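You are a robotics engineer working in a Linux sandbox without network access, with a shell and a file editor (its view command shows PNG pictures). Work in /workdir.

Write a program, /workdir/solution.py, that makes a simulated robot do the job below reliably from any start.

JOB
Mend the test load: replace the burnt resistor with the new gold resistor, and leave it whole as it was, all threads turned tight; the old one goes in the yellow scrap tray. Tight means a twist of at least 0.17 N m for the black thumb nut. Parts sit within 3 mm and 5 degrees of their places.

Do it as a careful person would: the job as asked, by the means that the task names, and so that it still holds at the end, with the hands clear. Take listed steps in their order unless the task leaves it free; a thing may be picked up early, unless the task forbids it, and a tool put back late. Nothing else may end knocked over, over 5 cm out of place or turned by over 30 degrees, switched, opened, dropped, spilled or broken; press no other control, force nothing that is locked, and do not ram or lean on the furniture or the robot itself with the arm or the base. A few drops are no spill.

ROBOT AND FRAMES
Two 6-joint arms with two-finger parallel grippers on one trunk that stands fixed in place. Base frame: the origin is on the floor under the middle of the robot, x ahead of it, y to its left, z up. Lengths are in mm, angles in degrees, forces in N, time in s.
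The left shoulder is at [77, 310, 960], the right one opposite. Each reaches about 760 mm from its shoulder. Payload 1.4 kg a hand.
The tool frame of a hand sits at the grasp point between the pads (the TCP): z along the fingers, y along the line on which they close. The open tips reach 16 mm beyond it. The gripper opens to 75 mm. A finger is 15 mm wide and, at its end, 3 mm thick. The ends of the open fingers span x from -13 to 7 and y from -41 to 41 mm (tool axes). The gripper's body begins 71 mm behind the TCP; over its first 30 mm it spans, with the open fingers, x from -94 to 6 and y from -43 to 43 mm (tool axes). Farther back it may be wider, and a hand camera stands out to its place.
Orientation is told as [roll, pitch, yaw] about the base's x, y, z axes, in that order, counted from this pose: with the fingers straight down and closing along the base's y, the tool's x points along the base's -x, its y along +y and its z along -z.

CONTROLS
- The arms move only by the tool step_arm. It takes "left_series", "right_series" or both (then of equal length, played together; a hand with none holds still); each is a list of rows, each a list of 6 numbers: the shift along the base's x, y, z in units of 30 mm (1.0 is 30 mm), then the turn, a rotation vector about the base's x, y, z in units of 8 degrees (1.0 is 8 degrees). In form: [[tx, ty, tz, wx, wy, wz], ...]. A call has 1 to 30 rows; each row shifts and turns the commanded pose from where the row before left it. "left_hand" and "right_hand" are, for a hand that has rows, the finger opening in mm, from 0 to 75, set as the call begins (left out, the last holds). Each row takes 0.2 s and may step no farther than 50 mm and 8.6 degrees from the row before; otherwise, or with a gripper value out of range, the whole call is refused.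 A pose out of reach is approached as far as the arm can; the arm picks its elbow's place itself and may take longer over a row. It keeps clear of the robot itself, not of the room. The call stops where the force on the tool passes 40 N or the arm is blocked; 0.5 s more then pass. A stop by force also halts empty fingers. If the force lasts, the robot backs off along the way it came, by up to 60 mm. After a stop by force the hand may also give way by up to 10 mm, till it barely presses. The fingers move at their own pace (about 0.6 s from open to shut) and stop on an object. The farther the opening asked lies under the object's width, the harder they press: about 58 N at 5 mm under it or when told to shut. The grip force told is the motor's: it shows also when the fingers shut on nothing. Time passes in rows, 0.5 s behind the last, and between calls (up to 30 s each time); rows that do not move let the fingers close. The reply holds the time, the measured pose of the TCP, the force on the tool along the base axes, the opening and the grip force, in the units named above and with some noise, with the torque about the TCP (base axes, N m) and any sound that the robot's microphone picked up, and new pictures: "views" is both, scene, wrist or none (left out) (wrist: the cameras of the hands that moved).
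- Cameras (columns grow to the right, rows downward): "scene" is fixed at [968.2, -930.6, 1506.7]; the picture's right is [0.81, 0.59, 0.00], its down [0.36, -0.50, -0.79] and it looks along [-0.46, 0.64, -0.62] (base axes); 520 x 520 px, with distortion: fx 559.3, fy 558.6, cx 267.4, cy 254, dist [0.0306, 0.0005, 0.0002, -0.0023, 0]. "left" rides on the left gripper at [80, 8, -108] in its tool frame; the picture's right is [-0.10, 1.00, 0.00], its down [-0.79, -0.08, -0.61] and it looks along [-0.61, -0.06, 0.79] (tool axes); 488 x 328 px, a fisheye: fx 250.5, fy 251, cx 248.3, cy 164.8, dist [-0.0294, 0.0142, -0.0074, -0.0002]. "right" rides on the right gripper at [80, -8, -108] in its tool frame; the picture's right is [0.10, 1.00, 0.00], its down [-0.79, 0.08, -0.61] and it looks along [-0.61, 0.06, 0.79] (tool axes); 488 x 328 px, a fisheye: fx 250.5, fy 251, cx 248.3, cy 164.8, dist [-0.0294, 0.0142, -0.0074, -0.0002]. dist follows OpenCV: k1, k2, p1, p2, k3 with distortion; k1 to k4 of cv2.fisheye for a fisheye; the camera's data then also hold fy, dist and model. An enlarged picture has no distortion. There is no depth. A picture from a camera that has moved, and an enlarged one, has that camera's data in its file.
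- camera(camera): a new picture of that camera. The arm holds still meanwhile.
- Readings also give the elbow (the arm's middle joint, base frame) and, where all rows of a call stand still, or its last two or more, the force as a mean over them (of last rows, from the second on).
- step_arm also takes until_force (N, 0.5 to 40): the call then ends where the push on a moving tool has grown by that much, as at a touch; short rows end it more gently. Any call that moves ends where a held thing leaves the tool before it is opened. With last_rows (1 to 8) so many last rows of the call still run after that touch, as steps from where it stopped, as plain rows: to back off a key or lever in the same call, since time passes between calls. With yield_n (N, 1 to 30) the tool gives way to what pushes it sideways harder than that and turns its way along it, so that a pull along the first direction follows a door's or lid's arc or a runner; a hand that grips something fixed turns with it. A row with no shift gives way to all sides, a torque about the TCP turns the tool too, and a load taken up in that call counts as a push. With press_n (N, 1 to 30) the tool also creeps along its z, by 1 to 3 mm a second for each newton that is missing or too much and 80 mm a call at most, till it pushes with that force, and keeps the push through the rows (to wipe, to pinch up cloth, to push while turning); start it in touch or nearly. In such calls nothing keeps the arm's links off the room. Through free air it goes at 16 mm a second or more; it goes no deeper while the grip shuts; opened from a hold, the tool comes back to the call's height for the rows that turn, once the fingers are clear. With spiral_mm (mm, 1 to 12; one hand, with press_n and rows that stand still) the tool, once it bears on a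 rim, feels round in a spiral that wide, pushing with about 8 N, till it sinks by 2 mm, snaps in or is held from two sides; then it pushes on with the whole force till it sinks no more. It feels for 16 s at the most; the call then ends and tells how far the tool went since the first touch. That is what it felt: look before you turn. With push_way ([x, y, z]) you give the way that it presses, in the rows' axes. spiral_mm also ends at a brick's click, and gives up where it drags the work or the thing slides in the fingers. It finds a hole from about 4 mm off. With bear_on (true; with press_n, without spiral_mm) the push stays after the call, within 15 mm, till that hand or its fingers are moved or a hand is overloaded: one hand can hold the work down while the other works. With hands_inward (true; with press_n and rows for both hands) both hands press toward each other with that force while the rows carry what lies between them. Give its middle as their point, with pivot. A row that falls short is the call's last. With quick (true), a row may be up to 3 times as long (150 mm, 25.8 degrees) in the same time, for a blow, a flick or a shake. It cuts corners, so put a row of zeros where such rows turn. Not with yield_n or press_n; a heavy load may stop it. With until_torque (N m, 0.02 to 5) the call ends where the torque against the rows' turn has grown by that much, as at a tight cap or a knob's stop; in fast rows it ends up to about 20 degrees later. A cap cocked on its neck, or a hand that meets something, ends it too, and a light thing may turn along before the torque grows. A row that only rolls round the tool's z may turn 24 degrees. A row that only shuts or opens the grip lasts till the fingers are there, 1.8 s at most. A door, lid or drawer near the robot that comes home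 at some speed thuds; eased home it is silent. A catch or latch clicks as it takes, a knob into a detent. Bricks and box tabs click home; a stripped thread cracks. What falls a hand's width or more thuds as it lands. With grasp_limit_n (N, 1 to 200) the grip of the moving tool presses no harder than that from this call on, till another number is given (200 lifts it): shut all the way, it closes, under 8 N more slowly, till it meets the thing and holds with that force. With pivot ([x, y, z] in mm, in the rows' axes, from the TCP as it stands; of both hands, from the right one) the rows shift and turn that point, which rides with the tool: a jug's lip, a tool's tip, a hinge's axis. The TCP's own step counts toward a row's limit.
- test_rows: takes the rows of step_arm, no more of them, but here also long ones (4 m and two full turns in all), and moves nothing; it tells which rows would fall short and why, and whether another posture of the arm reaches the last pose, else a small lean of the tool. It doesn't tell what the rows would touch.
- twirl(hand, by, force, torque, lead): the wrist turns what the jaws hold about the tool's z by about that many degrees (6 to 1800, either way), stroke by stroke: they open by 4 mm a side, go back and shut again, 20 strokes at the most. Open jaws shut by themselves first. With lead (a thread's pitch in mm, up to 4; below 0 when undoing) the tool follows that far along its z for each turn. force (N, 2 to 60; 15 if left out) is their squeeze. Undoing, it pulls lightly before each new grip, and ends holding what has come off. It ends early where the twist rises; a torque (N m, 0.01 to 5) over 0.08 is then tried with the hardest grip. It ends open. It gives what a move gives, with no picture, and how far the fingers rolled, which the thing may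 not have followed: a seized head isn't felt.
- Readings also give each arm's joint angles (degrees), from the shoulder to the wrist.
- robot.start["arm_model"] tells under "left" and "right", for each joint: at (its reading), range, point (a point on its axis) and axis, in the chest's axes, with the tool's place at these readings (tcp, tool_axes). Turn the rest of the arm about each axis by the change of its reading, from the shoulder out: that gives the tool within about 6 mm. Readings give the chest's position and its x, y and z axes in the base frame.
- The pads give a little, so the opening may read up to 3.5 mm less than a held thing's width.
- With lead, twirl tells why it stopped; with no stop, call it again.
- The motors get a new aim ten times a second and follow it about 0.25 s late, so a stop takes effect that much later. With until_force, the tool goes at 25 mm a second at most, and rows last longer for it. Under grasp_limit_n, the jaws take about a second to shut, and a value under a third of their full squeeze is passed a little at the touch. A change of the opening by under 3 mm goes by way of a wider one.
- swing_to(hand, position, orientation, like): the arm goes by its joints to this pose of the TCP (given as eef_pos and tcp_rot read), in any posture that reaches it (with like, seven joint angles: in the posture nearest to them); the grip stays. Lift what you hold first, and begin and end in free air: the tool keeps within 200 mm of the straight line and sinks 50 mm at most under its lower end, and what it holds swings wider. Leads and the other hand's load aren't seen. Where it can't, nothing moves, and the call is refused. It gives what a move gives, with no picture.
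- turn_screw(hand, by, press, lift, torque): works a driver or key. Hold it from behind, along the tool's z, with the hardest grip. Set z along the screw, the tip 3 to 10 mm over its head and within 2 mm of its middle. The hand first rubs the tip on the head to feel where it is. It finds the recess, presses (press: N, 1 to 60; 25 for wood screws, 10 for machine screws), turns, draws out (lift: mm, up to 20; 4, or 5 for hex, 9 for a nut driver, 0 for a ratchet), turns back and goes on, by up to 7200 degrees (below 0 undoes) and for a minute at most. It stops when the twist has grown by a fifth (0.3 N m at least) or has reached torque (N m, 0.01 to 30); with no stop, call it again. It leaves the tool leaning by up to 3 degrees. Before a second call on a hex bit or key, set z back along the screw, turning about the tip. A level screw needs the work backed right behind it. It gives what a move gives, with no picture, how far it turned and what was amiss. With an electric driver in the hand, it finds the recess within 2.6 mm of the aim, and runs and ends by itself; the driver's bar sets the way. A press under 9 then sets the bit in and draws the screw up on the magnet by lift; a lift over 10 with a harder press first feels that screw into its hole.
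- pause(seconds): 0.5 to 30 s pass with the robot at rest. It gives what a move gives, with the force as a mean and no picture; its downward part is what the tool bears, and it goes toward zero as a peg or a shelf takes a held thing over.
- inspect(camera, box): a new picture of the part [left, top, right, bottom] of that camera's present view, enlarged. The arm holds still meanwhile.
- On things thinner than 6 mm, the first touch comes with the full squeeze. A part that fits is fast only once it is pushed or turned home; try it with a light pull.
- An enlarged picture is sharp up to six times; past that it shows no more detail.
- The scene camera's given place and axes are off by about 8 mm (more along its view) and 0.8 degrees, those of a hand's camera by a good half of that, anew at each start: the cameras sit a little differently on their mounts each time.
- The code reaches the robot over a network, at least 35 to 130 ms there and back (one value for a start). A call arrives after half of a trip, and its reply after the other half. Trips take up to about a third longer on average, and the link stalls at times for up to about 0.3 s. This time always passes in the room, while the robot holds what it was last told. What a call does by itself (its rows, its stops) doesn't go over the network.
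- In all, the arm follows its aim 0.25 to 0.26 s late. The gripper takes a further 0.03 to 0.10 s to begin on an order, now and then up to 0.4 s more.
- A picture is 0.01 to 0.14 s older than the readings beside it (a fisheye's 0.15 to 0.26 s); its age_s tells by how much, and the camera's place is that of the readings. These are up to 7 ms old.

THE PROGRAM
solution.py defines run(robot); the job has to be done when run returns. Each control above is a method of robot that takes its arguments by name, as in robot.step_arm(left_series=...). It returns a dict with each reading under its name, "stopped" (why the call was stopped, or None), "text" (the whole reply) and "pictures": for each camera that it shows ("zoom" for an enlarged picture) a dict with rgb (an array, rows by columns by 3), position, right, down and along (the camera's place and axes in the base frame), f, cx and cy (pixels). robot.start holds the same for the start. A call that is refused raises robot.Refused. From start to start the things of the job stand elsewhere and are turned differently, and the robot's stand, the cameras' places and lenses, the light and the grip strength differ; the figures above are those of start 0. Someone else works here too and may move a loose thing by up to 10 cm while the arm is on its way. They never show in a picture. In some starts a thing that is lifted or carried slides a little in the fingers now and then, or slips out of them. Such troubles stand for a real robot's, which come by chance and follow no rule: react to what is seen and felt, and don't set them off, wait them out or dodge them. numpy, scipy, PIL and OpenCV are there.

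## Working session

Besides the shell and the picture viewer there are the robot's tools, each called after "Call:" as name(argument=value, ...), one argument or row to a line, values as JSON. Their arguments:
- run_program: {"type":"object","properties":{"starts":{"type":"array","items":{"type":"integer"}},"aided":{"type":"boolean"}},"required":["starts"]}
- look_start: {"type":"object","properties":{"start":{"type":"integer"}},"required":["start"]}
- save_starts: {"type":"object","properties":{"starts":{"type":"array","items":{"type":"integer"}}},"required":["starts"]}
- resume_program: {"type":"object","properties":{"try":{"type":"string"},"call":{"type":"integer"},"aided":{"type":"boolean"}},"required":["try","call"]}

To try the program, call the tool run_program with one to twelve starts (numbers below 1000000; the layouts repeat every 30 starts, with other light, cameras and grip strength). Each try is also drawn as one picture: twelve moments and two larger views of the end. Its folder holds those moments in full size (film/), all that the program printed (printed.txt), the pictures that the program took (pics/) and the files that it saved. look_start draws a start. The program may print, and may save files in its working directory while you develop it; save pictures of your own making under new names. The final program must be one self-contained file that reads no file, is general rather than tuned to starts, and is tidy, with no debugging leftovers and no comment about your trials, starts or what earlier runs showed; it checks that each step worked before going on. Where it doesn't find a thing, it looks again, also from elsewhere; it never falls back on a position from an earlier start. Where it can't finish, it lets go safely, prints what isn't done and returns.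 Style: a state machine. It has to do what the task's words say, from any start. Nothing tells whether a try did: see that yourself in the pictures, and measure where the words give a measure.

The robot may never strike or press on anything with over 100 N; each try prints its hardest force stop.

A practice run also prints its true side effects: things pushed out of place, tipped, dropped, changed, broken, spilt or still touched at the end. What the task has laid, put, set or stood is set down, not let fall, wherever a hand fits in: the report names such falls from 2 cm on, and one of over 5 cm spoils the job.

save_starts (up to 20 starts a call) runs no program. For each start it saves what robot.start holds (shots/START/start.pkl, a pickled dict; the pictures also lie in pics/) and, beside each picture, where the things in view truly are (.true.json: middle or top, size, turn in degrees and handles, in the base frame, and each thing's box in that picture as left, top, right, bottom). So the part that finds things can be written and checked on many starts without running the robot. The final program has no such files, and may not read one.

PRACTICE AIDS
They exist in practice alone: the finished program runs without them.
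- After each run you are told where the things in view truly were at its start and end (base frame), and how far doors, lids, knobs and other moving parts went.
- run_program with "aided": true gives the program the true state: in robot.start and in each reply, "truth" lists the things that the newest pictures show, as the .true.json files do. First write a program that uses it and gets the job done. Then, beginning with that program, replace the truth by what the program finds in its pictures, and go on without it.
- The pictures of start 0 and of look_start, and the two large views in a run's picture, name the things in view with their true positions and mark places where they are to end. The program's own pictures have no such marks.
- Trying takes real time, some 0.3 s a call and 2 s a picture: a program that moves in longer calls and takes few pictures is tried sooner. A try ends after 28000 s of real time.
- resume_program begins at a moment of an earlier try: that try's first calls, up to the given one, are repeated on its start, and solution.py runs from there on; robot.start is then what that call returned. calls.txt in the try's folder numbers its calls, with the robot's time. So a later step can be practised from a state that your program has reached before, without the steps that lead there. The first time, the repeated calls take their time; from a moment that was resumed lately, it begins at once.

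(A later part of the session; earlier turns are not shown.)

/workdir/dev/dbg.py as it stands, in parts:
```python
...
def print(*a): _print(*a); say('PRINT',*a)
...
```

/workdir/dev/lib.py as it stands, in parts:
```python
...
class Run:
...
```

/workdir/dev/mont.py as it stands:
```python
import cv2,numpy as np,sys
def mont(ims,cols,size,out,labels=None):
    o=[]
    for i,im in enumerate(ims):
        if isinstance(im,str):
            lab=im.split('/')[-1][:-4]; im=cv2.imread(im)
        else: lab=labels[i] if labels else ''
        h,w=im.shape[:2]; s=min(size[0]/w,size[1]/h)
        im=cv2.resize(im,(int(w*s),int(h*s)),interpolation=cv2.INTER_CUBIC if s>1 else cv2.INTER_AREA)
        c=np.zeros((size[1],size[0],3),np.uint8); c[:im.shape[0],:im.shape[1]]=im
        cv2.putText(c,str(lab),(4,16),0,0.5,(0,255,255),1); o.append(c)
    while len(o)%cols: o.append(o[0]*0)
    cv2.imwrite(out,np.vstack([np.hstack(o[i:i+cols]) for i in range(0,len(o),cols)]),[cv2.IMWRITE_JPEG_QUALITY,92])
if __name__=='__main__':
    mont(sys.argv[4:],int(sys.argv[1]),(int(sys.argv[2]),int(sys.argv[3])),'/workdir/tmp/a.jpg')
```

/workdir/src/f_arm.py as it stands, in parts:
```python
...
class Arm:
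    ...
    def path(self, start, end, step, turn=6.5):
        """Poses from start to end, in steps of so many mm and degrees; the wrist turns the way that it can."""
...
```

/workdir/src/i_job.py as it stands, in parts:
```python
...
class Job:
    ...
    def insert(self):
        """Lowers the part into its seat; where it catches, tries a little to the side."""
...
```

View /workdir/tmp/a.jpg

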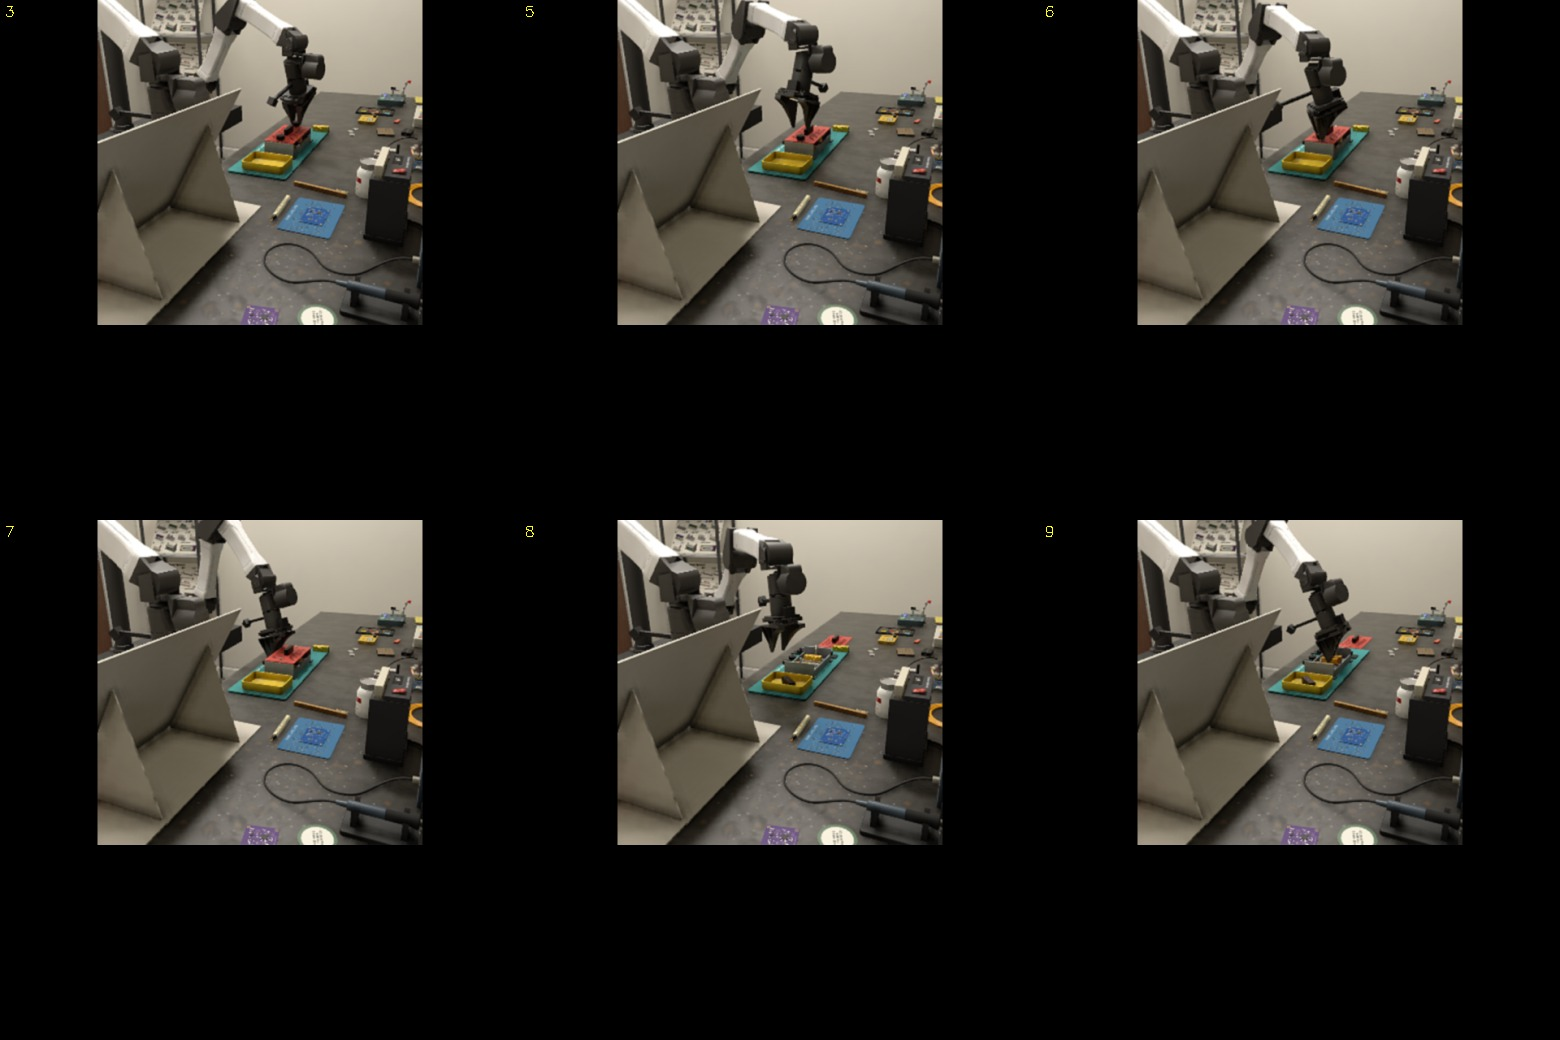

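```bash
cd /workdir; python - <<'E'
import sys; sys.path.insert(0,'dev')
import cv2,glob
from mont import mont
import numpy as np
fs=sorted(glob.glob('runs/012_start6/film/*.png'))
ims=[cv2.imread(f) for f in fs]
g=lambda im:(255*(im/255)**.6).astype(np.uint8)
c=[g(cv2.resize(ims[i][50:210,280:440],None,fx=4,fy=4,interpolation=cv2.INTER_CUBIC)) for i in (7,9)]
cv2.imwrite('tmp/a.jpg',np.hstack(c))
E
```

```text
(no output)
```

View /workdir/tmp/a.jpg

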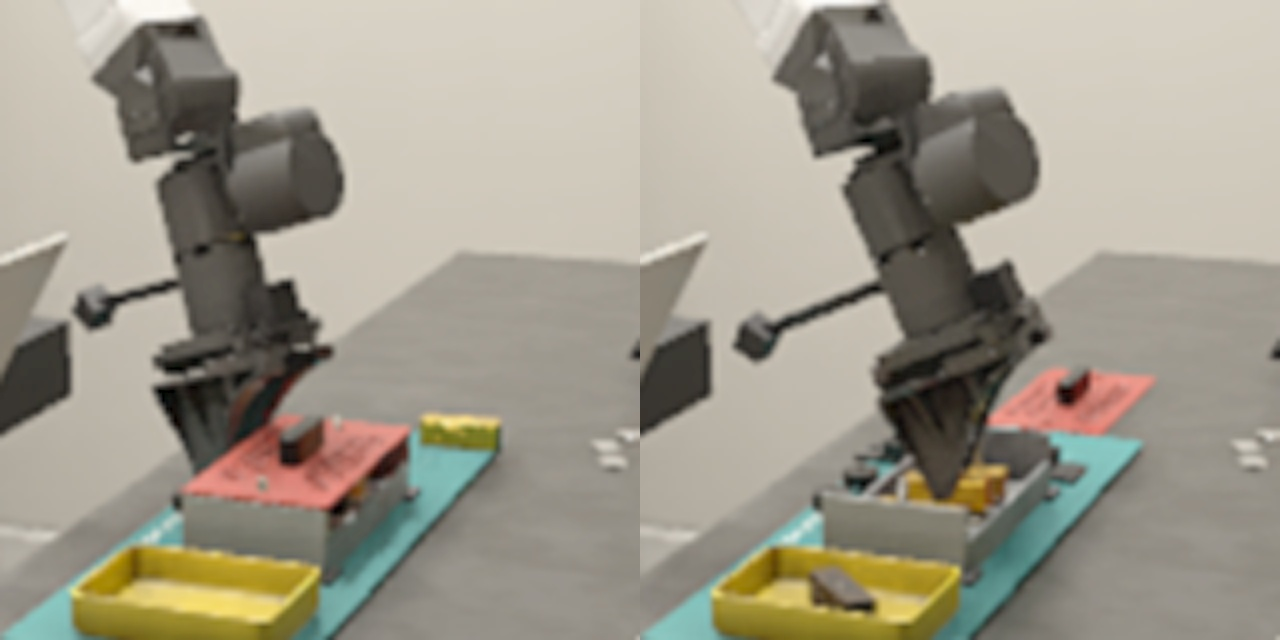

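```bash
cd /workdir; for s in 5 14; do echo == $s; grep -n "STATE" runs/013_start$s/log.txt | head -24 | cut -c1-110; done; awk -F'[][ ]' '$2>=20 && $2<=125' runs/013_start5/log.txt | grep -v "fit " | cut -c1-200 | tail -32
```

```text
== 5
1:[0 0] STATE begin | move the right hand out of the way tries 0
2:[0 0] STATE make_room | move the right hand out of the way tries 0.25
3:[0 0] STATE finish | move the right hand out of the way tries 0.25
5:[0 0] STATE begin | find the case tries 0
6:[0 0] STATE find_case | find the case tries 0.25
10:[2 1.4] STATE finish | find the case tries 0.25
12:[2 1.4] STATE begin | calibrate hand and camera tries 0
13:[2 1.4] STATE calibrate | calibrate hand and camera tries 0.25
30:[12 17.4] STATE finish | calibrate hand and camera tries 0.25
32:[12 17.4] STATE begin | find the scrap tray and the new resistor tries 0
33:[12 17.4] STATE survey | find the scrap tray and the new resistor tries 0.25
41:[20 25.9] STATE finish | find the scrap tray and the new resistor tries 0.25
43:[20 25.9] STATE begin | take off the right thumb nut tries 0
44:[20 25.9] STATE take_out | take off the right thumb nut tries 0.25
49:[25 32.6] STATE unscrew | take off the right thumb nut tries 0.25
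118:[93 184.1] STATE carry | take off the right thumb nut tries 0.25
121:[95 187.3] STATE set_down | take off the right thumb nut tries 0.25
131:[104 195.9] STATE let_go | take off the right thumb nut tries 0.25
135:[107 200.3] STATE begin | take off the right thumb nut tries 0.25
136:[107 200.3] STATE take_out | take off the right thumb nut tries 0.5
139:[109 203.3] STATE finish | take off the right thumb nut tries 0.5
141:[109 203.3] STATE begin | fit the right thumb nut tries 0
142:[109 203.3] STATE put_in | fit the right thumb nut tries 0.25
145:[111 205.0] STATE approach | fit the right thumb nut tries 0.25
== 14
1:[0 0] STATE begin | move the right hand out of the way tries 0
2:[0 0] STATE make_room | move the right hand out of the way tries 0.25
3:[0 0] STATE finish | move the right hand out of the way tries 0.25
5:[0 0] STATE begin | find the case tries 0
6:[0 0] STATE find_case | find the case tries 0.25
10:[2 1.4] STATE finish | find the case tries 0.25
12:[2 1.4] STATE begin | calibrate hand and camera tries 0
13:[2 1.4] STATE calibrate | calibrate hand and camera tries 0.25
30:[12 16.4] STATE finish | calibrate hand and camera tries 0.25
32:[12 16.4] STATE begin | find the scrap tray and the new resistor tries 0
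33:[12 16.4] STATE survey | find the scrap tray and the new resistor tries 0.25
40:[18 22.9] STATE finish | find the scrap tray and the new resistor tries 0.25
42:[18 22.9] STATE begin | take off the left thumb nut tries 0
43:[18 22.9] STATE take_out | take off the left thumb nut tries 0.25
48:[23 28.2] STATE unscrew | take off the left thumb nut tries 0.25
99:[73 159.2] STATE carry | take off the left thumb nut tries 0.25
102:[75 163.5] STATE set_down | take off the left thumb nut tries 0.25
112:[84 171.6] STATE let_go | take off the left thumb nut tries 0.25
116:[87 175.4] STATE begin | take off the left thumb nut tries 0.25
117:[87 175.4] STATE take_out | take off the left thumb nut tries 0.5
120:[89 178.6] STATE finish | take off the left thumb nut tries 0.5
122:[89 178.6] STATE begin | fit the left thumb nut tries 0
123:[89 178.6] STATE put_in | fit the left thumb nut tries 0.25
126:[91 180.3] STATE approach | fit the left thumb nut tries 0.25
[95 187.3]    travel.go at [-72.6 -46.   49.1] [-5. 28. -0.] err [ 0.1 -2.2 -1.8  0.  -0.  -0.1] F [ 0.4 -0.1  1.6] M [ 0.02 -0.02  0.  ] w 23.6 35.7
[95 187.3] STATE set_down | take off the right thumb nut tries 0.25
[97 188.6]    set_down.go at [-72.8 -45.2  45.5] [-5. 28. -0.] err [ 0.3 -1.3 -0.6  0.   0.1 -0.1] F [-0.6  0.6  1.1] M [ 0.04  0.07 -0.02] w 23.6 35.4
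[98 189.6]    set_down.feel at [-73.3 -44.9  36.5] [-5. 28. -0.] err [-0.2 -1.1 -0.9  0.   0.  -0.1] F [ 0.1 -0.3  1.7] M [0.04 0.04 0.01] w 23.6 35.9
[99 190.7]    set_down.feel at [-74.1 -44.4  27.4] [-5. 28. -0.] err [-1.  -0.6 -1.2  0.   0.  -0.1] F [ 0.8 -0.5  1.1] M [ 0.    0.02 -0.03] w 23.6 36.0
[100 191.7]    set_down.feel at [-74.7 -43.6  26.2] [-5. 28. -0.] err [-1.6  0.3 -0.1  0.   0.2 -0.1] F [0.  0.8 1.6] M [ 0.03 -0.03  0.01] w 23.6 35.6
[101 192.8]    set_down.feel at [-74.8 -43.7  24.1] [-5. 28. -0.] err [-1.7  0.1  0.1  0.   0.1 -0.2] F [0.2 0.7 1.8] M [0.   0.07 0.  ] w 23.6 35.5
[102 193.8]    set_down.feel at [-74.5 -43.6  20.8] [-5. 28. -0.] err [-1.4  0.2 -0.9  0.   0.1 -0.1] F [ 0.9 -0.2  1.9] M [0.02 0.03 0.02] w 23.6 35.9
[103 194.8]    set_down.feel at [-73.7 -43.3  19. ] [-5. 28. -0.] err [-0.6  0.5 -0.4  0.   0.   0. ] F [-4.5  2.5  3.7] M [ 0.   -0.01 -0.01] w 23.6 35.3
[104 195.9]    set_down.feel at [-74.2 -43.8  18.4] [-5. 28. -0.] err [-1.1 -0.   1.4  0.   0.1 -0.1] F [-3.3  2.2  8. ] M [0.07 0.05 0.02] w 23.6 35.1
[104 195.9] STATE let_go | take off the right thumb nut tries 0.25
[105 196.9]    let_go.relax at [-73.9 -43.5  19.6] [-5. 28. -0.] err [ 0.2  0.4  1.2 -0.1 -0.2  0. ] F [ 3.  -2.4  2.8] M [ 0.07  0.07 -0.03] w 23.6 35.0
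[106 198.6]    let_go.open at [-74.3 -43.9  19.4] [-5. 28. -0.] err [-0.2 -0.   1.  -0.2 -0.3  0. ] F [ 1.6 -1.3  0. ] M [ 0.02  0.01 -0.02] w 44.5 0.0
[107 200.3]    let_go.go at [-74.9 -43.7  49.8] [-5. 28. -0.] err [-0.5  0.1  0.3  0.1  0.1 -0.1] F [-0.6  0.3 -1.9] M [-0.03 -0.02  0.02] w 44.5 0.1
[107 200.3] STATE begin | take off the right thumb nut tries 0.25
[107 200.3] STATE take_out | take off the right thumb nut tries 0.5
[108 203.3]    travel.go at [-117.2  -10.3   96.8] [-38.   8.  -0.] err [-0.7 -0.1  0.4 -0.1 -0.1 -0.5] F [-0.7  1.3  0.7] M [ 0.03 -0.03  0.07] w 44.5 0.0
[109 203.3] STATE finish | take off the right thumb nut tries 0.5
[109 203.3] TRUTH [('black hea', [510.0, 100.0, 844.0], -90.0, 0), ('red vente', [510.0, 100.0, 864.0], -90.0, 0), ('gold resi', [510.0, 142.0, 826.0], -90.0, 0), ('gold resi', [406.0, 98.0, 816.0], 1
[110 205.0]    travel.go at [-120.6   -9.9   97.6] [-38.   8.  -0.] err [-1.8  1.  -0.3  0.   0.4 -0.1] F [ 0.1  0.9 -2. ] M [-0.03  0.01  0.  ] w 44.5 0.2
[112 208.4]    travel.go at [-75.  -47.   71.6] [-3. 22. -0.] err [-0.4 -2.   2.4 -0.1 -0.4 -0.4] F [-1.9  3.6  0.3] M [ 0.04  0.04 -0.02] w 44.5 0.1
[114 210.0]    approach.go at [-75.8 -45.4  42.1] [-3. 22. -0.] err [-1.2 -0.5 -0.6 -0.1 -0.3 -0.2] F [1.3 0.5 1.6] M [0.01 0.04 0.02] w 44.5 0.0
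[115 212.1]    approach.settle at [-73.5 -43.3  35.7] [-2. 22.  0.] err [ 1.1  1.6 -0.9  0.2  0.  -0. ] F [0.1 0.5 1.8] M [ 0.05 -0.01  0.02] w 44.5 0.0
[117 214.2]    grasp.settle at [-75.2 -43.8  37.1] [-2. 22. -0.] err [-0.9 -0.9  0.5 -0.4  0.  -0.2] F [-0.6 -1.   1.2] M [0.03 0.   0.06] w 44.5 0.1
[118 216.0]    grasp.settle at [-74.8 -42.5  37.5] [-2. 22.  0.] err [-0.4  0.3  0.9  0.2 -0.1  0.1] F [-0.1 -0.3  1.5] M [ 0.03 -0.02  0.03] w 44.5 0.1
[119 217.9]    grasp.settle at [-75.5 -42.9  35.5] [-2. 22. -0.] err [-1.1  0.  -1.1 -0.2  0.2  0.1] F [-3.3  1.8 -0.5] M [0.02 0.02 0.02] w 44.5 0.0
[120 218.9]    grasp.feel at [-74.  -43.7  29.4] [-2. 22. -0.] err [ 1.5 -0.8 -0.3 -0.1 -0.1  0.1] F [ 0.8 -0.8  1.2] M [0.05 0.02 0.02] w 44.5 0.1
[121 220.0]    grasp.feel at [-74.3 -42.7  23.8] [-2. 22. -0.] err [ 1.1  0.2 -0.  -0.1 -0.1  0.1] F [-0.5 -1.5  1.9] M [0.07 0.05 0.04] w 44.5 0.1
[122 221.0]    grasp.feel at [-74.5 -42.9  18.7] [-2. 22. -0.] err [ 1.  -0.1  0.7 -0.1 -0.1 -0. ] F [-0.1 -0.4  0.8] M [0.04 0.01 0.01] w 44.5 0.1
[123 223.7]    grasp.shut at [-74.3 -43.5  17.9] [-2. 22. -0.] err [ 1.2 -0.6 -0.1  0.  -0.2 -0.1] F [0.2 0.1 1.4] M [0.03 0.05 0.  ] w 24.0 36.3
[124 224.8]    lift.feel at [-75.4 -44.2  21.6] [-2. 22. -0.] err [ 0.1 -1.4  0.9  0.  -0.1 -0.2] F [ 0.8  0.2 -2.2] M [ 0.01 -0.09 -0.01] w 24.0 36.8
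[125 225.8]    lift.feel at [-73.8 -44.3  24.2] [-2. 22. -0.] err [ 1.7 -1.4  0.9  0.  -0.2 -0.1] F [-0.2  0.4 -1.9] M [-0.03  0.   -0.02] w 24.0 35.9
```

```bash
cd /workdir; python - <<'E'
import sys; sys.path.insert(0,'dev')
from lib import *
for d in ('013_start5','013_start14'):
    R=Run(d); print(d)
    last=None
    for n,v in sorted(R.views.items()):
        t=[(t['centre'],t.get('yaw'),t.get('tilt')) for t in v['truth'] or [] if 'nut' in t['name']]
        if t!=last: print(n,t)
        last=t
E
```

```text
013_start5
2 [([510.0, 172.0, 863.0], -90.0, 0), ([510.0, 28.0, 863.0], -90.0, 0)]
40 [([510.0, 172.0, 863.0], -90.0, 0), ([510.0, 28.0, 863.0], 20.0, 0)]
50 [([510.0, 172.0, 863.0], -90.0, 0), ([510.0, 28.0, 864.0], 101.0, 0)]
60 [([510.0, 172.0, 863.0], -90.0, 0), ([510.0, 28.0, 865.0], 178.0, 0)]
70 [([510.0, 172.0, 863.0], -90.0, 0), ([510.0, 28.0, 867.0], -102.0, 0)]
80 [([510.0, 172.0, 863.0], -90.0, 0), ([510.0, 28.0, 868.0], -26.0, 0)]
94 [([510.0, 172.0, 863.0], -90.0, 0), ([507.0, 30.0, 887.0], -56.0, 1)]
96 [([510.0, 172.0, 863.0], -90.0, 0), ([438.0, 54.0, 845.0], -86.0, 0)]
109 [([510.0, 172.0, 863.0], -90.0, 0), ([436.0, 56.0, 815.0], -86.0, 0)]
128 [([510.0, 172.0, 863.0], -90.0, 0), ([438.0, 54.0, 836.0], -86.0, 0)]
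130 [([510.0, 172.0, 863.0], -90.0, 0), ([511.0, 27.0, 890.0], -79.0, 0)]
132 [([510.0, 172.0, 863.0], -90.0, 0), ([509.0, 29.0, 901.0], -78.0, 0)]
134 [([510.0, 172.0, 863.0], -90.0, 0), ([509.0, 29.0, 878.0], -78.0, 1)]
136 [([510.0, 172.0, 863.0], -90.0, 0), ([510.0, 25.0, 881.0], -113.0, 1)]
138 [([510.0, 172.0, 863.0], -90.0, 0), ([510.0, 27.0, 883.0], -148.0, 0)]
140 [([510.0, 172.0, 863.0], -90.0, 0), ([510.0, 25.0, 883.0], -78.0, 0)]
143 [([510.0, 172.0, 863.0], -90.0, 0), ([507.0, 26.0, 875.0], -78.0, 0)]
148 [([510.0, 172.0, 863.0], -90.0, 0), ([507.0, 28.0, 875.0], -78.0, 0)]
151 [([510.0, 172.0, 863.0], -90.0, 0), ([508.0, 28.0, 875.0], -78.0, 0)]
171 [([510.0, 172.0, 863.0], -90.0, 0), ([510.0, 28.0, 869.0], -146.0, 0)]
185 [([510.0, 172.0, 863.0], -90.0, 0), ([510.0, 28.0, 868.0], -132.0, 0)]
199 [([510.0, 172.0, 863.0], -90.0, 0), ([510.0, 28.0, 867.0], -113.0, 0)]
213 [([510.0, 172.0, 863.0], -90.0, 0), ([510.0, 28.0, 866.0], -88.0, 0)]
227 [([510.0, 172.0, 863.0], -90.0, 0), ([510.0, 28.0, 865.0], -69.0, 0)]
241 [([510.0, 172.0, 863.0], -90.0, 0), ([510.0, 28.0, 864.0], -42.0, 0)]
255 [([510.0, 172.0, 863.0], -90.0, 0), ([510.0, 28.0, 863.0], -23.0, 0)]
269 [([510.0, 172.0, 863.0], -90.0, 0), ([510.0, 28.0, 863.0], -97.0, 0)]
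283 [([510.0, 172.0, 863.0], -90.0, 0), ([510.0, 28.0, 863.0], -102.0, 0)]
295 [([510.0, 172.0, 863.0], -90.0, 0), ([510.0, 28.0, 863.0], -103.0, 0)]
013_start14
2 [([360.0, 172.0, 863.0], -90.0, 0), ([360.0, 28.0, 863.0], -90.0, 0)]
38 [([360.0, 172.0, 863.0], 90.0, 0), ([360.0, 28.0, 863.0], -90.0, 0)]
48 [([360.0, 172.0, 865.0], 90.0, 0), ([360.0, 28.0, 863.0], -90.0, 0)]
58 [([360.0, 172.0, 867.0], 90.0, 0), ([360.0, 28.0, 863.0], -90.0, 0)]
74 [([362.0, 173.0, 890.0], 92.0, 0), ([360.0, 28.0, 863.0], -90.0, 0)]
76 [([287.0, 74.0, 846.0], 31.0, 0), ([360.0, 28.0, 863.0], -90.0, 0)]
89 [([286.0, 74.0, 815.0], 31.0, 0), ([360.0, 28.0, 863.0], -90.0, 0)]
106 [([288.0, 71.0, 839.0], 33.0, 2), ([360.0, 28.0, 863.0], -90.0, 0)]
108 [([363.0, 174.0, 889.0], 130.0, 1), ([360.0, 28.0, 863.0], -90.0, 0)]
110 [([362.0, 173.0, 905.0], 131.0, 2), ([360.0, 28.0, 863.0], -90.0, 0)]
112 [([361.0, 173.0, 881.0], 131.0, 2), ([360.0, 28.0, 863.0], -90.0, 0)]
114 [([361.0, 169.0, 879.0], 41.0, 1), ([360.0, 28.0, 863.0], -90.0, 0)]
116 [([360.0, 168.0, 880.0], -49.0, 1), ([360.0, 28.0, 863.0], -90.0, 0)]
118 [([361.0, 172.0, 880.0], 131.0, 1), ([360.0, 28.0, 863.0], -90.0, 0)]
123 [([359.0, 170.0, 874.0], 131.0, 0), ([360.0, 28.0, 863.0], -90.0, 0)]
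127 [([359.0, 171.0, 875.0], 131.0, 0), ([360.0, 28.0, 863.0], -90.0, 0)]
144 [([360.0, 170.0, 879.0], 135.0, 2), ([360.0, 28.0, 863.0], -90.0, 0)]
148 [([361.0, 171.0, 875.0], 135.0, 1), ([360.0, 28.0, 863.0], -90.0, 0)]
165 [([361.0, 170.0, 877.0], 137.0, 2), ([360.0, 27.0, 863.0], -90.0, 2)]
166 [([361.0, 170.0, 878.0], 137.0, 2), ([360.0, 27.0, 863.0], -90.0, 2)]
170 [([359.0, 168.0, 881.0], 136.0, 2), ([360.0, 27.0, 863.0], -90.0, 2)]
173 [([359.0, 169.0, 879.0], 136.0, 2), ([360.0, 27.0, 863.0], -90.0, 2)]
190 [([359.0, 170.0, 881.0], 137.0, 4), ([360.0, 29.0, 863.0], -89.0, 2)]
195 [([357.0, 171.0, 880.0], 137.0, 2), ([360.0, 29.0, 863.0], -89.0, 2)]
200 [([359.0, 172.0, 879.0], 137.0, 2), ([360.0, 29.0, 863.0], -89.0, 2)]
216 [([359.0, 173.0, 881.0], 137.0, 4), ([360.0, 32.0, 863.0], -90.0, 2)]
220 [([359.0, 172.0, 880.0], 137.0, 2), ([360.0, 32.0, 863.0], -90.0, 2)]
225 [([359.0, 174.0, 880.0], 137.0, 2), ([360.0, 32.0, 863.0], -90.0, 2)]
242 [([357.0, 175.0, 880.0], 137.0, 4), ([360.0, 32.0, 864.0], -89.0, 4)]
247 [([358.0, 173.0, 885.0], 137.0, 6), ([360.0, 30.0, 864.0], -89.0, 6)]
252 [([361.0, 170.0, 891.0], 137.0, 11), ([360.0, 34.0, 863.0], -90.0, 2)]
253 [([361.0, 171.0, 891.0], 137.0, 11), ([360.0, 34.0, 863.0], -90.0, 2)]
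260 [([362.0, 170.0, 908.0], 137.0, 11), ([360.0, 34.0, 863.0], -90.0, 2)]
262 [([360.0, 171.0, 905.0], 138.0, 8), ([360.0, 34.0, 863.0], -90.0, 2)]
264 [([362.0, 171.0, 906.0], 137.0, 4), ([360.0, 34.0, 863.0], -90.0, 2)]
266 [([362.0, 171.0, 882.0], 137.0, 4), ([360.0, 34.0, 863.0], -90.0, 2)]
268 [([365.0, 167.0, 882.0], 47.0, 3), ([360.0, 34.0, 863.0], -90.0, 2)]
270 [([358.0, 175.0, 881.0], -43.0, 1), ([360.0, 34.0, 863.0], -90.0, 2)]
272 [([360.0, 173.0, 881.0], 137.0, 4), ([360.0, 34.0, 863.0], -90.0, 2)]
275 [([360.0, 177.0, 880.0], 137.0, 2), ([360.0, 34.0, 863.0], -90.0, 2)]
293 [([360.0, 179.0, 878.0], 137.0, 3), ([360.0, 36.0, 864.0], -90.0, 3)]
298 [([366.0, 175.0, 886.0], 137.0, 7), ([360.0, 38.0, 863.0], -90.0, 2)]
303 [([361.0, 180.0, 882.0], 137.0, 3), ([360.0, 38.0, 863.0], -90.0, 2)]
308 [([361.0, 180.0, 879.0], 137.0, 2), ([360.0, 38.0, 863.0], -90.0, 2)]
325 [([360.0, 183.0, 880.0], 136.0, 3), ([360.0, 41.0, 863.0], -90.0, 2)]
330 [([359.0, 182.0, 880.0], 136.0, 2), ([360.0, 41.0, 863.0], -90.0, 2)]
333 [([361.0, 183.0, 880.0], 136.0, 3), ([360.0, 41.0, 863.0], -90.0, 2)]
338 [([361.0, 184.0, 880.0], 136.0, 2), ([360.0, 41.0, 863.0], -90.0, 2)]
343 [([359.0, 184.0, 880.0], 136.0, 2), ([360.0, 41.0, 863.0], -90.0, 2)]
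360 [([359.0, 187.0, 878.0], 135.0, 3), ([360.0, 44.0, 864.0], -90.0, 3)]
361 [([359.0, 187.0, 878.0], 135.0, 3), ([360.0, 43.0, 864.0], -90.0, 3)]
365 [([358.0, 187.0, 884.0], 135.0, 5), ([360.0, 44.0, 864.0], -89.0, 5)]
369 [([358.0, 187.0, 889.0], 136.0, 7), ([360.0, 45.0, 865.0], -89.0, 7)]
372 [([359.0, 186.0, 895.0], 136.0, 9), ([360.0, 45.0, 866.0], -90.0, 9)]
377 [([360.0, 186.0, 900.0], 136.0, 12), ([360.0, 46.0, 866.0], -90.0, 11)]
378 [([360.0, 186.0, 900.0], 136.0, 11), ([360.0, 46.0, 866.0], -90.0, 11)]
382 [([361.0, 186.0, 905.0], 137.0, 14), ([361.0, 48.0, 865.0], -90.0, 14)]
385 [([361.0, 185.0, 910.0], 137.0, 16), ([361.0, 48.0, 865.0], -90.0, 16)]
396 [([362.0, 179.0, 933.0], 138.0, 21), ([362.0, 65.0, 864.0], -90.0, 2)]
403 [([361.0, 172.0, 950.0], 138.0, 21), ([362.0, 65.0, 864.0], -90.0, 2)]
410 [([361.0, 166.0, 966.0], 137.0, 21), ([362.0, 65.0, 864.0], -90.0, 2)]
417 [([360.0, 160.0, 983.0], 137.0, 21), ([362.0, 65.0, 864.0], -90.0, 2)]
424 [([360.0, 155.0, 1000.0], 137.0, 20), ([362.0, 65.0, 864.0], -90.0, 2)]
```

```bash
cd /workdir; awk -F'[][ ]' '$2>=126 && $2<=166' runs/013_start14/log.txt | cut -c1-175; echo; awk -F'[][ ]' '$2>=150 && $2<=172' runs/013_start5/log.txt | cut -c1-175
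```

```text
[126 230.8]    align.settle at [-1.3 68.7 78.3] [68. 21.  1.] err [ 0.3  0.3 -0.2 -0.3  0.1 -0.2] F [ 1.1 -1.4  1.7] M [0.01 0.03 0.03] w 22.9 35.8
[127 230.8]   fit COVER [ 0.47 -0.18 51.86] [-0.03 -0.12 -0.01] d [ 0.47 -0.18 -0.14] sup 0.9 340
[128 230.8]   fit NUT [-0.18 71.81 66.87] [-0.2   0.35 39.  ] d [ 0.12 -0.12 -0.01] sup 0.92 55
[129 230.8]   fit COVER [-0.16 -0.06 52.17] [0.01 0.11 0.02] d [-0.16 -0.06  0.17] sup 0.94 346
[130 232.4]    start_thread.feel at [-1.6 69.1 77.3] [68. 21.  1.] err [0.  0.2 0.3 0.  0.1 0. ] F [ 1.3 -0.9  0.1] M [0.04 0.01 0.05] w 22.9 36.0
[131 233.4]    start_thread.feel at [-1.8 69.2 75.9] [68. 21.  1.] err [-0.2  0.3  0.3  0.   0.1  0. ] F [-0.3 -0.1  2.4] M [0.04 0.03 0.02] w 22.9 35.5
[132 234.4]    start_thread.feel at [-1.8 68.9 75. ] [68. 21.  1.] err [-0.2 -0.1  0.7  0.   0.1 -0.1] F [-0.4 -0.1  2.1] M [0.03 0.02 0.02] w 22.9 35.6
[133 235.4]    start_thread.feel at [-2.1 68.7 73.9] [68. 21.  1.] err [-0.5 -0.2  1.   0.1  0.2 -0. ] F [0.5 0.  0.8] M [-0.01 -0.01 -0.02] w 22.9 35.3
[134 236.4]    start_thread.feel at [-1.9 69.1 73. ] [68. 21.  1.] err [-0.3  0.2  1.4  0.2  0.1 -0. ] F [-1.   0.   0.7] M [ 0.03  0.   -0.02] w 22.9 35.6
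[135 237.4]    start_thread.feel at [-1.7 69.6 71.8] [68. 21.  1.] err [-0.1  0.7  1.5  0.2  0.   0. ] F [ 0.3 -0.3  4.9] M [-0.07  0.04 -0.01] w 22.9 35.8
[136 238.4]    start_thread.feel at [-1.8 69.5 71.5] [68. 21.  1.] err [-0.2  0.6  2.5  0.2  0.  -0.1] F [ 2.3 -2.3  7.4] M [ 0.    0.25 -0.03] w 22.9 35.6
[137 243.6]    g.start_thread at [ 1.3 74.2 71.6] [-112.   21.    1.] err [-0.2  0.4  2.1 -0.1  0.2  0.4] F [-2.2  0.9  1.2] M [-0.03  0.    0.07] w 23.0 33.8
[138 244.6]    start_thread.relax at [ 1.3 74.1 72. ] [-111.   21.    1.] err [ 0.  -0.1  0.4  0.1  0.2 -0.1] F [-4.9  0.8 -3.6] M [ 0.07 -0.25  0.03] w 23.0 33.4
[139 245.6]    start_thread.feel at [ 1.7 74.1 73.2] [-112.   21.    1.] err [ 0.4 -0.2 -0.1  0.2  0.  -0.1] F [-1.9 -0.1 -8.7] M [ 0.08 -0.24 -0.01] w 23.0 34.0
[140 246.5]    start_thread.feel at [ 2.  74.5 74.4] [-112.   21.    1.] err [ 0.7  0.2 -0.6  0.2  0.  -0.1] F [-2.9  0.3 -9.8] M [ 0.07 -0.23 -0.02] w 23.0 34.3
[141 247.5]    start_thread.feel at [ 2.2 74.1 75.8] [-112.   21.    1.] err [ 0.9 -0.2 -1.   0.2  0.  -0.1] F [-0.2 -2.2 -9.3] M [ 0.13 -0.23 -0.02] w 23.0 33.6
[142 248.5]    start_thread.feel at [ 2.3 73.9 77. ] [-112.   21.    1.] err [ 1.  -0.3 -1.6  0.1  0.2 -0.2] F [ -2.3  -2.8 -11.3] M [ 0.29 -0.2  -0.05] w 23.0 33.2
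[143 255.1]    start_thread.go at [-1.2 68.2 82.4] [68. 21.  1.] err [ 0.4 -0.8  2.  -0.   0.1  0.2] F [1.  0.  0.4] M [ 0.04  0.01 -0.01] w 22.5 32.7
[144 255.1]   fit COVER [ 0.36  0.58 51.87] [ 0.   -0.09 -0.12] d [ 0.36  0.58 -0.13] sup 0.93 361
[145 255.1]   fit NUT [-0.52 71.01 70.82] [ 2.14  0.34 39.33] d [-0.23  0.35 -0.1 ] sup 0.93 56
[146 257.3]    align.settle at [ 0.2 68.7 79.1] [69. 20. -0.] err [ 0.5  0.   0.3  0.  -0.   0.1] F [-3.4  1.4  0.3] M [ 0.02 -0.01  0.01] w 22.5 32.4
[147 259.1]    align.settle at [-0.2 68.3 78.6] [69. 20. -0.] err [ 0.  -0.3 -0.2  0.1 -0.1  0.1] F [ 0.  -0.1  1.2] M [0.03 0.02 0.03] w 22.5 32.8
[148 259.1]   fit COVER [ 0.44 -0.35 51.9 ] [-0.06 -0.02 -0.08] d [ 0.44 -0.35 -0.1 ] sup 0.92 354
[149 259.1]   fit NUT [ 1.2  71.4  66.89] [ 0.22 -0.23 39.49] d [ 0.56 -0.25 -0.1 ] sup 0.93 56
[150 259.1]   fit COVER [ 0.04  0.04 51.94] [-0.   -0.04 -0.01] d [ 0.04  0.04 -0.06] sup 0.92 354
[151 260.7]    start_thread.feel at [-0.8 68.8 78.1] [69. 20. -0.] err [-0.   0.2  0.6 -0.  -0.  -0. ] F [ 0.  -0.5  2.2] M [ 0.03 -0.02  0.01] w 22.5 33.9
[152 261.7]    start_thread.feel at [-1.2 69.  76.6] [69. 20. -0.] err [-0.4  0.3  0.4  0.   0.1  0. ] F [ 0.1 -0.7  2.1] M [ 0.04 -0.01  0.05] w 22.5 33.0
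[153 262.7]    start_thread.feel at [-1.4 68.7 75.3] [69. 20. -0.] err [-0.6  0.1  0.4  0.   0.1 -0.1] F [ 0.1 -0.7  0.8] M [0.02 0.   0.04] w 22.5 33.4
[154 263.7]    start_thread.feel at [-1.4 69.5 73.7] [69. 20. -0.] err [-0.6  0.9  0.1  0.2  0.  -0.1] F [-0.3  0.3  1.7] M [ 0.05 -0.01  0.  ] w 22.5 32.9
[155 264.6]    start_thread.feel at [-1.6 69.7 72.7] [69. 20. -0.] err [-0.8  1.   0.5  0.3  0.1 -0. ] F [ 0.6 -0.2  3.6] M [0.01 0.11 0.02] w 22.5 33.2
[156 265.6]    start_thread.feel at [-1.6 69.6 72.4] [69. 20. -0.] err [-0.8  0.9  1.5  0.3  0.1 -0.1] F [-1.5  1.1  4.8] M [0.   0.07 0.05] w 22.5 33.5
[157 266.6]    start_thread.feel at [-2.  69.1 71.9] [69. 20. -0.] err [-1.2  0.4  2.3  0.3  0.1 -0.2] F [ 3.5 -2.2 11.8] M [0.04 0.38 0.02] w 22.5 33.0
[158 271.9]    g.start_thread at [ 0.4 74.2 72.4] [-110.   20.   -0.] err [ 0.7  0.4  2.  -0.1 -0.   0.5] F [-1.9 -0.4 -2.1] M [0.12 0.24 0.09] w 22.5 33.3
[159 272.8]    start_thread.relax at [ 0.7 74.2 72.7] [-110.   20.   -0.] err [ 0.3  0.1  0.3 -0.  -0.1  0.1] F [-1.  -0.2 -2.5] M [ 0.08  0.09 -0.04] w 22.5 32.7
[160 273.8]    start_thread.feel at [ 0.5 74.4 74.1] [-110.   20.   -0.] err [ 0.1  0.3 -0.1  0.   0.   0.1] F [ -2.8   0.7 -10.1] M [ 0.26 -0.09  0.04] w 22.5 32.7
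[161 274.8]    start_thread.feel at [ 0.7 73.7 75.5] [-110.   20.   -0.] err [ 0.3 -0.4 -0.4  0.   0.1  0.1] F [-2.8 -0.8 -9.7] M [ 0.15 -0.15  0.02] w 22.5 32.8
[162 275.8]    start_thread.feel at [ 0.5 73.4 76.4] [-110.   20.   -0.] err [ 0.1 -0.7 -1.3  0.   0.1 -0. ] F [ -1.6  -0.5 -11.4] M [ 0.16 -0.15  0.  ] w 22.5 33.5
[163 276.8]    start_thread.feel at [ 0.7 73.2 77.6] [-110.   20.   -0.] err [ 0.3 -0.9 -1.8  0.   0.1 -0. ] F [ -1.4  -2.2 -11.7] M [ 0.24 -0.15 -0.02] w 22.5 32.6
[164 283.2]    start_thread.go at [-1.4 67.5 81.6] [69. 20.  0.] err [-0.6 -1.1  0.6 -0.1  0.2 -0.1] F [-3.   0.5 -1. ] M [ 0.   -0.02 -0.05] w 22.5 33.3
[165 283.2]   fit COVER [-0.3  -1.5  55.67] [ 1.67  0.01 -0.05] d [-0.3  -1.5   3.67] sup 0.92 354
[166 283.2]   fit NUT [ 0.5  71.8  64.36] [ 0.11  0.06 39.48] d [ 0.3  -0.61  0.43] sup 0.93 56

[150 252.5]    align.settle at [ -1.8 -71.8  78.3] [ 5. 22. -0.] err [-0.   0.3 -0.3 -0.1 -0.2  0.2] F [ 4.8 -4.   1.9] M [ 0.02 -0.01  0.05] w 24.0 36.1
[151 252.5]   fit COVER [-0.1  -0.09 52.01] [-0.    0.03  0.01] d [-0.1  -0.09  0.01] sup 0.99 327
[152 252.5]   fit NUT [ -0.67 -71.58  67.29] [ -0.11  -0.17 -25.49] d [0.1  0.07 0.58] sup 0.94 60
[153 252.5]   fit COVER [-0.03 -0.06 51.98] [ 0.  0. -0.] d [-0.03 -0.06 -0.02] sup 0.99 327
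[154 254.3]    start_thread.feel at [ -1.8 -71.5  77. ] [ 5. 22. -0.] err [-0.1  0.1  0.  -0.1 -0.  -0. ] F [ 5.2 -3.4  1.2] M [0.02 0.03 0.01] w 24.0 36.2
[155 255.4]    start_thread.feel at [ -1.9 -71.4  75.9] [ 5. 22. -0.] err [-0.2  0.2  0.3  0.   0.   0. ] F [-2.   0.7 -1.7] M [0.03 0.01 0.02] w 24.0 35.8
[156 256.4]    start_thread.feel at [ -1.  -72.1  76. ] [ 5. 22. -1.] err [ 0.7 -0.4  1.6 -0.2 -0.1 -0.1] F [ 2.7 -2.3  1.2] M [0.06 0.01 0.01] w 24.0 36.0
[157 257.5]    start_thread.feel at [ -0.7 -72.   72.7] [ 5. 23. -1.] err [ 1.  -0.3 -0.3 -0.2 -0.2 -0. ] F [ 3.5 -2.6  0.3] M [0.03 0.   0.04] w 24.0 36.6
[158 258.5]    start_thread.feel at [ -1.  -72.5  72. ] [ 5. 23. -1.] err [ 0.6 -0.8  0.4 -0.2 -0.2 -0.1] F [ 0.1 -1.4  1.2] M [ 0.03 -0.01  0.01] w 24.0 35.8
[159 259.6]    start_thread.feel at [ -0.9 -72.5  70.7] [ 5. 23. -0.] err [ 0.7 -0.8  0.3 -0.1 -0.3 -0.3] F [-0.9  0.6  2.5] M [0.26 0.04 0.  ] w 24.0 36.3
[160 260.6]    start_thread.feel at [ -0.9 -72.2  70.5] [ 5. 23. -1.] err [ 0.7 -0.5  1.4 -0.2 -0.4 -0.3] F [ 5.4 -3.7  5.8] M [0.12 0.08 0.  ] w 24.0 36.2
[161 261.7]    start_thread.feel at [ -1.2 -72.6  70.2] [ 5. 23. -1.] err [ 0.4 -0.9  2.5 -0.2 -0.5 -0.3] F [ 4.6 -3.8  7.5] M [0.29 0.14 0.02] w 24.0 36.2
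[162 264.1]    g.start_thread at [ -0.2 -71.3  70.2] [-65.  23.  -0.] err [ 1.3 -0.3  1.6 -0.2 -0.   0.1] F [-9.1  2.9 -0.6] M [ 0.22 -0.45  0.09] w 23.7 35.6
[163 265.2]    start_thread.relax at [ -0.3 -71.8  70.6] [-65.  22.  -0.] err [-0.1 -0.5  0.4  0.1  0.1 -0.2] F [0.9 0.3 1.2] M [ 0.13 -0.05 -0.04] w 23.7 35.2
[164 266.2]    start_thread.feel at [ -0.2 -71.4  71.9] [-65.  22.  -0.] err [ 0.  -0.1 -0.   0.1  0.1 -0.2] F [-3.7  2.1 -5.5] M [ 0.03 -0.07 -0.03] w 23.7 36.0
[165 267.3]    start_thread.feel at [ -0.4 -71.7  72.6] [-65.  22.  -0.] err [-0.2 -0.4 -1.1  0.1  0.1 -0.2] F [-7.4  2.7 -8.1] M [-0.06 -0.01 -0.04] w 23.7 36.4
[166 268.3]    start_thread.feel at [ -0.3 -71.1  73.9] [-65.  22.  -0.] err [-0.1  0.1 -1.5  0.2  0.1 -0.2] F [-4.8  1.6 -7.8] M [-0.09  0.01 -0.03] w 23.7 35.8
[167 269.4]    start_thread.feel at [ -0.3 -71.   74.4] [-65.  22.  -0.] err [-0.1  0.3 -2.8  0.1 -0.  -0.2] F [ 7.9 -6.  -5.2] M [0.13 0.03 0.02] w 23.7 35.4
[168 270.4]    start_thread.relax at [ -0.3 -71.3  72.3] [-65.  22.  -0.] err [ 0.  -0.4 -2.1  0.  -0.1 -0.1] F [ 8.8 -4.6 -0.7] M [0.12 0.1  0.03] w 23.7 35.4
[169 271.7]    start_thread.open at [  0.  -72.3  74.3] [-65.  23.  -0.] err [ 0.3 -1.3 -0.2 -0.2 -0.1 -0.1] F [-0.4  0.9 -0.5] M [ 0.01 -0.02 -0.02] w 43.7 0.1
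[170 274.7]    start_thread.go at [ -0.7 -74.2  73. ] [ 5. 22. -0.] err [ 0.1 -2.1  0.8 -0.1 -0.3 -0.3] F [-5.   4.  -1.4] M [-0.01 -0.02 -0.04] w 43.7 0.0
[170 274.7] STATE run_down | fit the right thumb nut tries 0.25
[171 274.7]   fit COVER [-1.36 -1.89 51.01] [ 0.11  0.03 -0.25] d [-1.36 -1.89 -0.99] sup 0.99 332
[172 274.7]   fit NUT [  0.82 -71.7   60.31] [0.06 0.02 0.19] d [ 1.71  0.36 -0.19] sup 0.71 73
```

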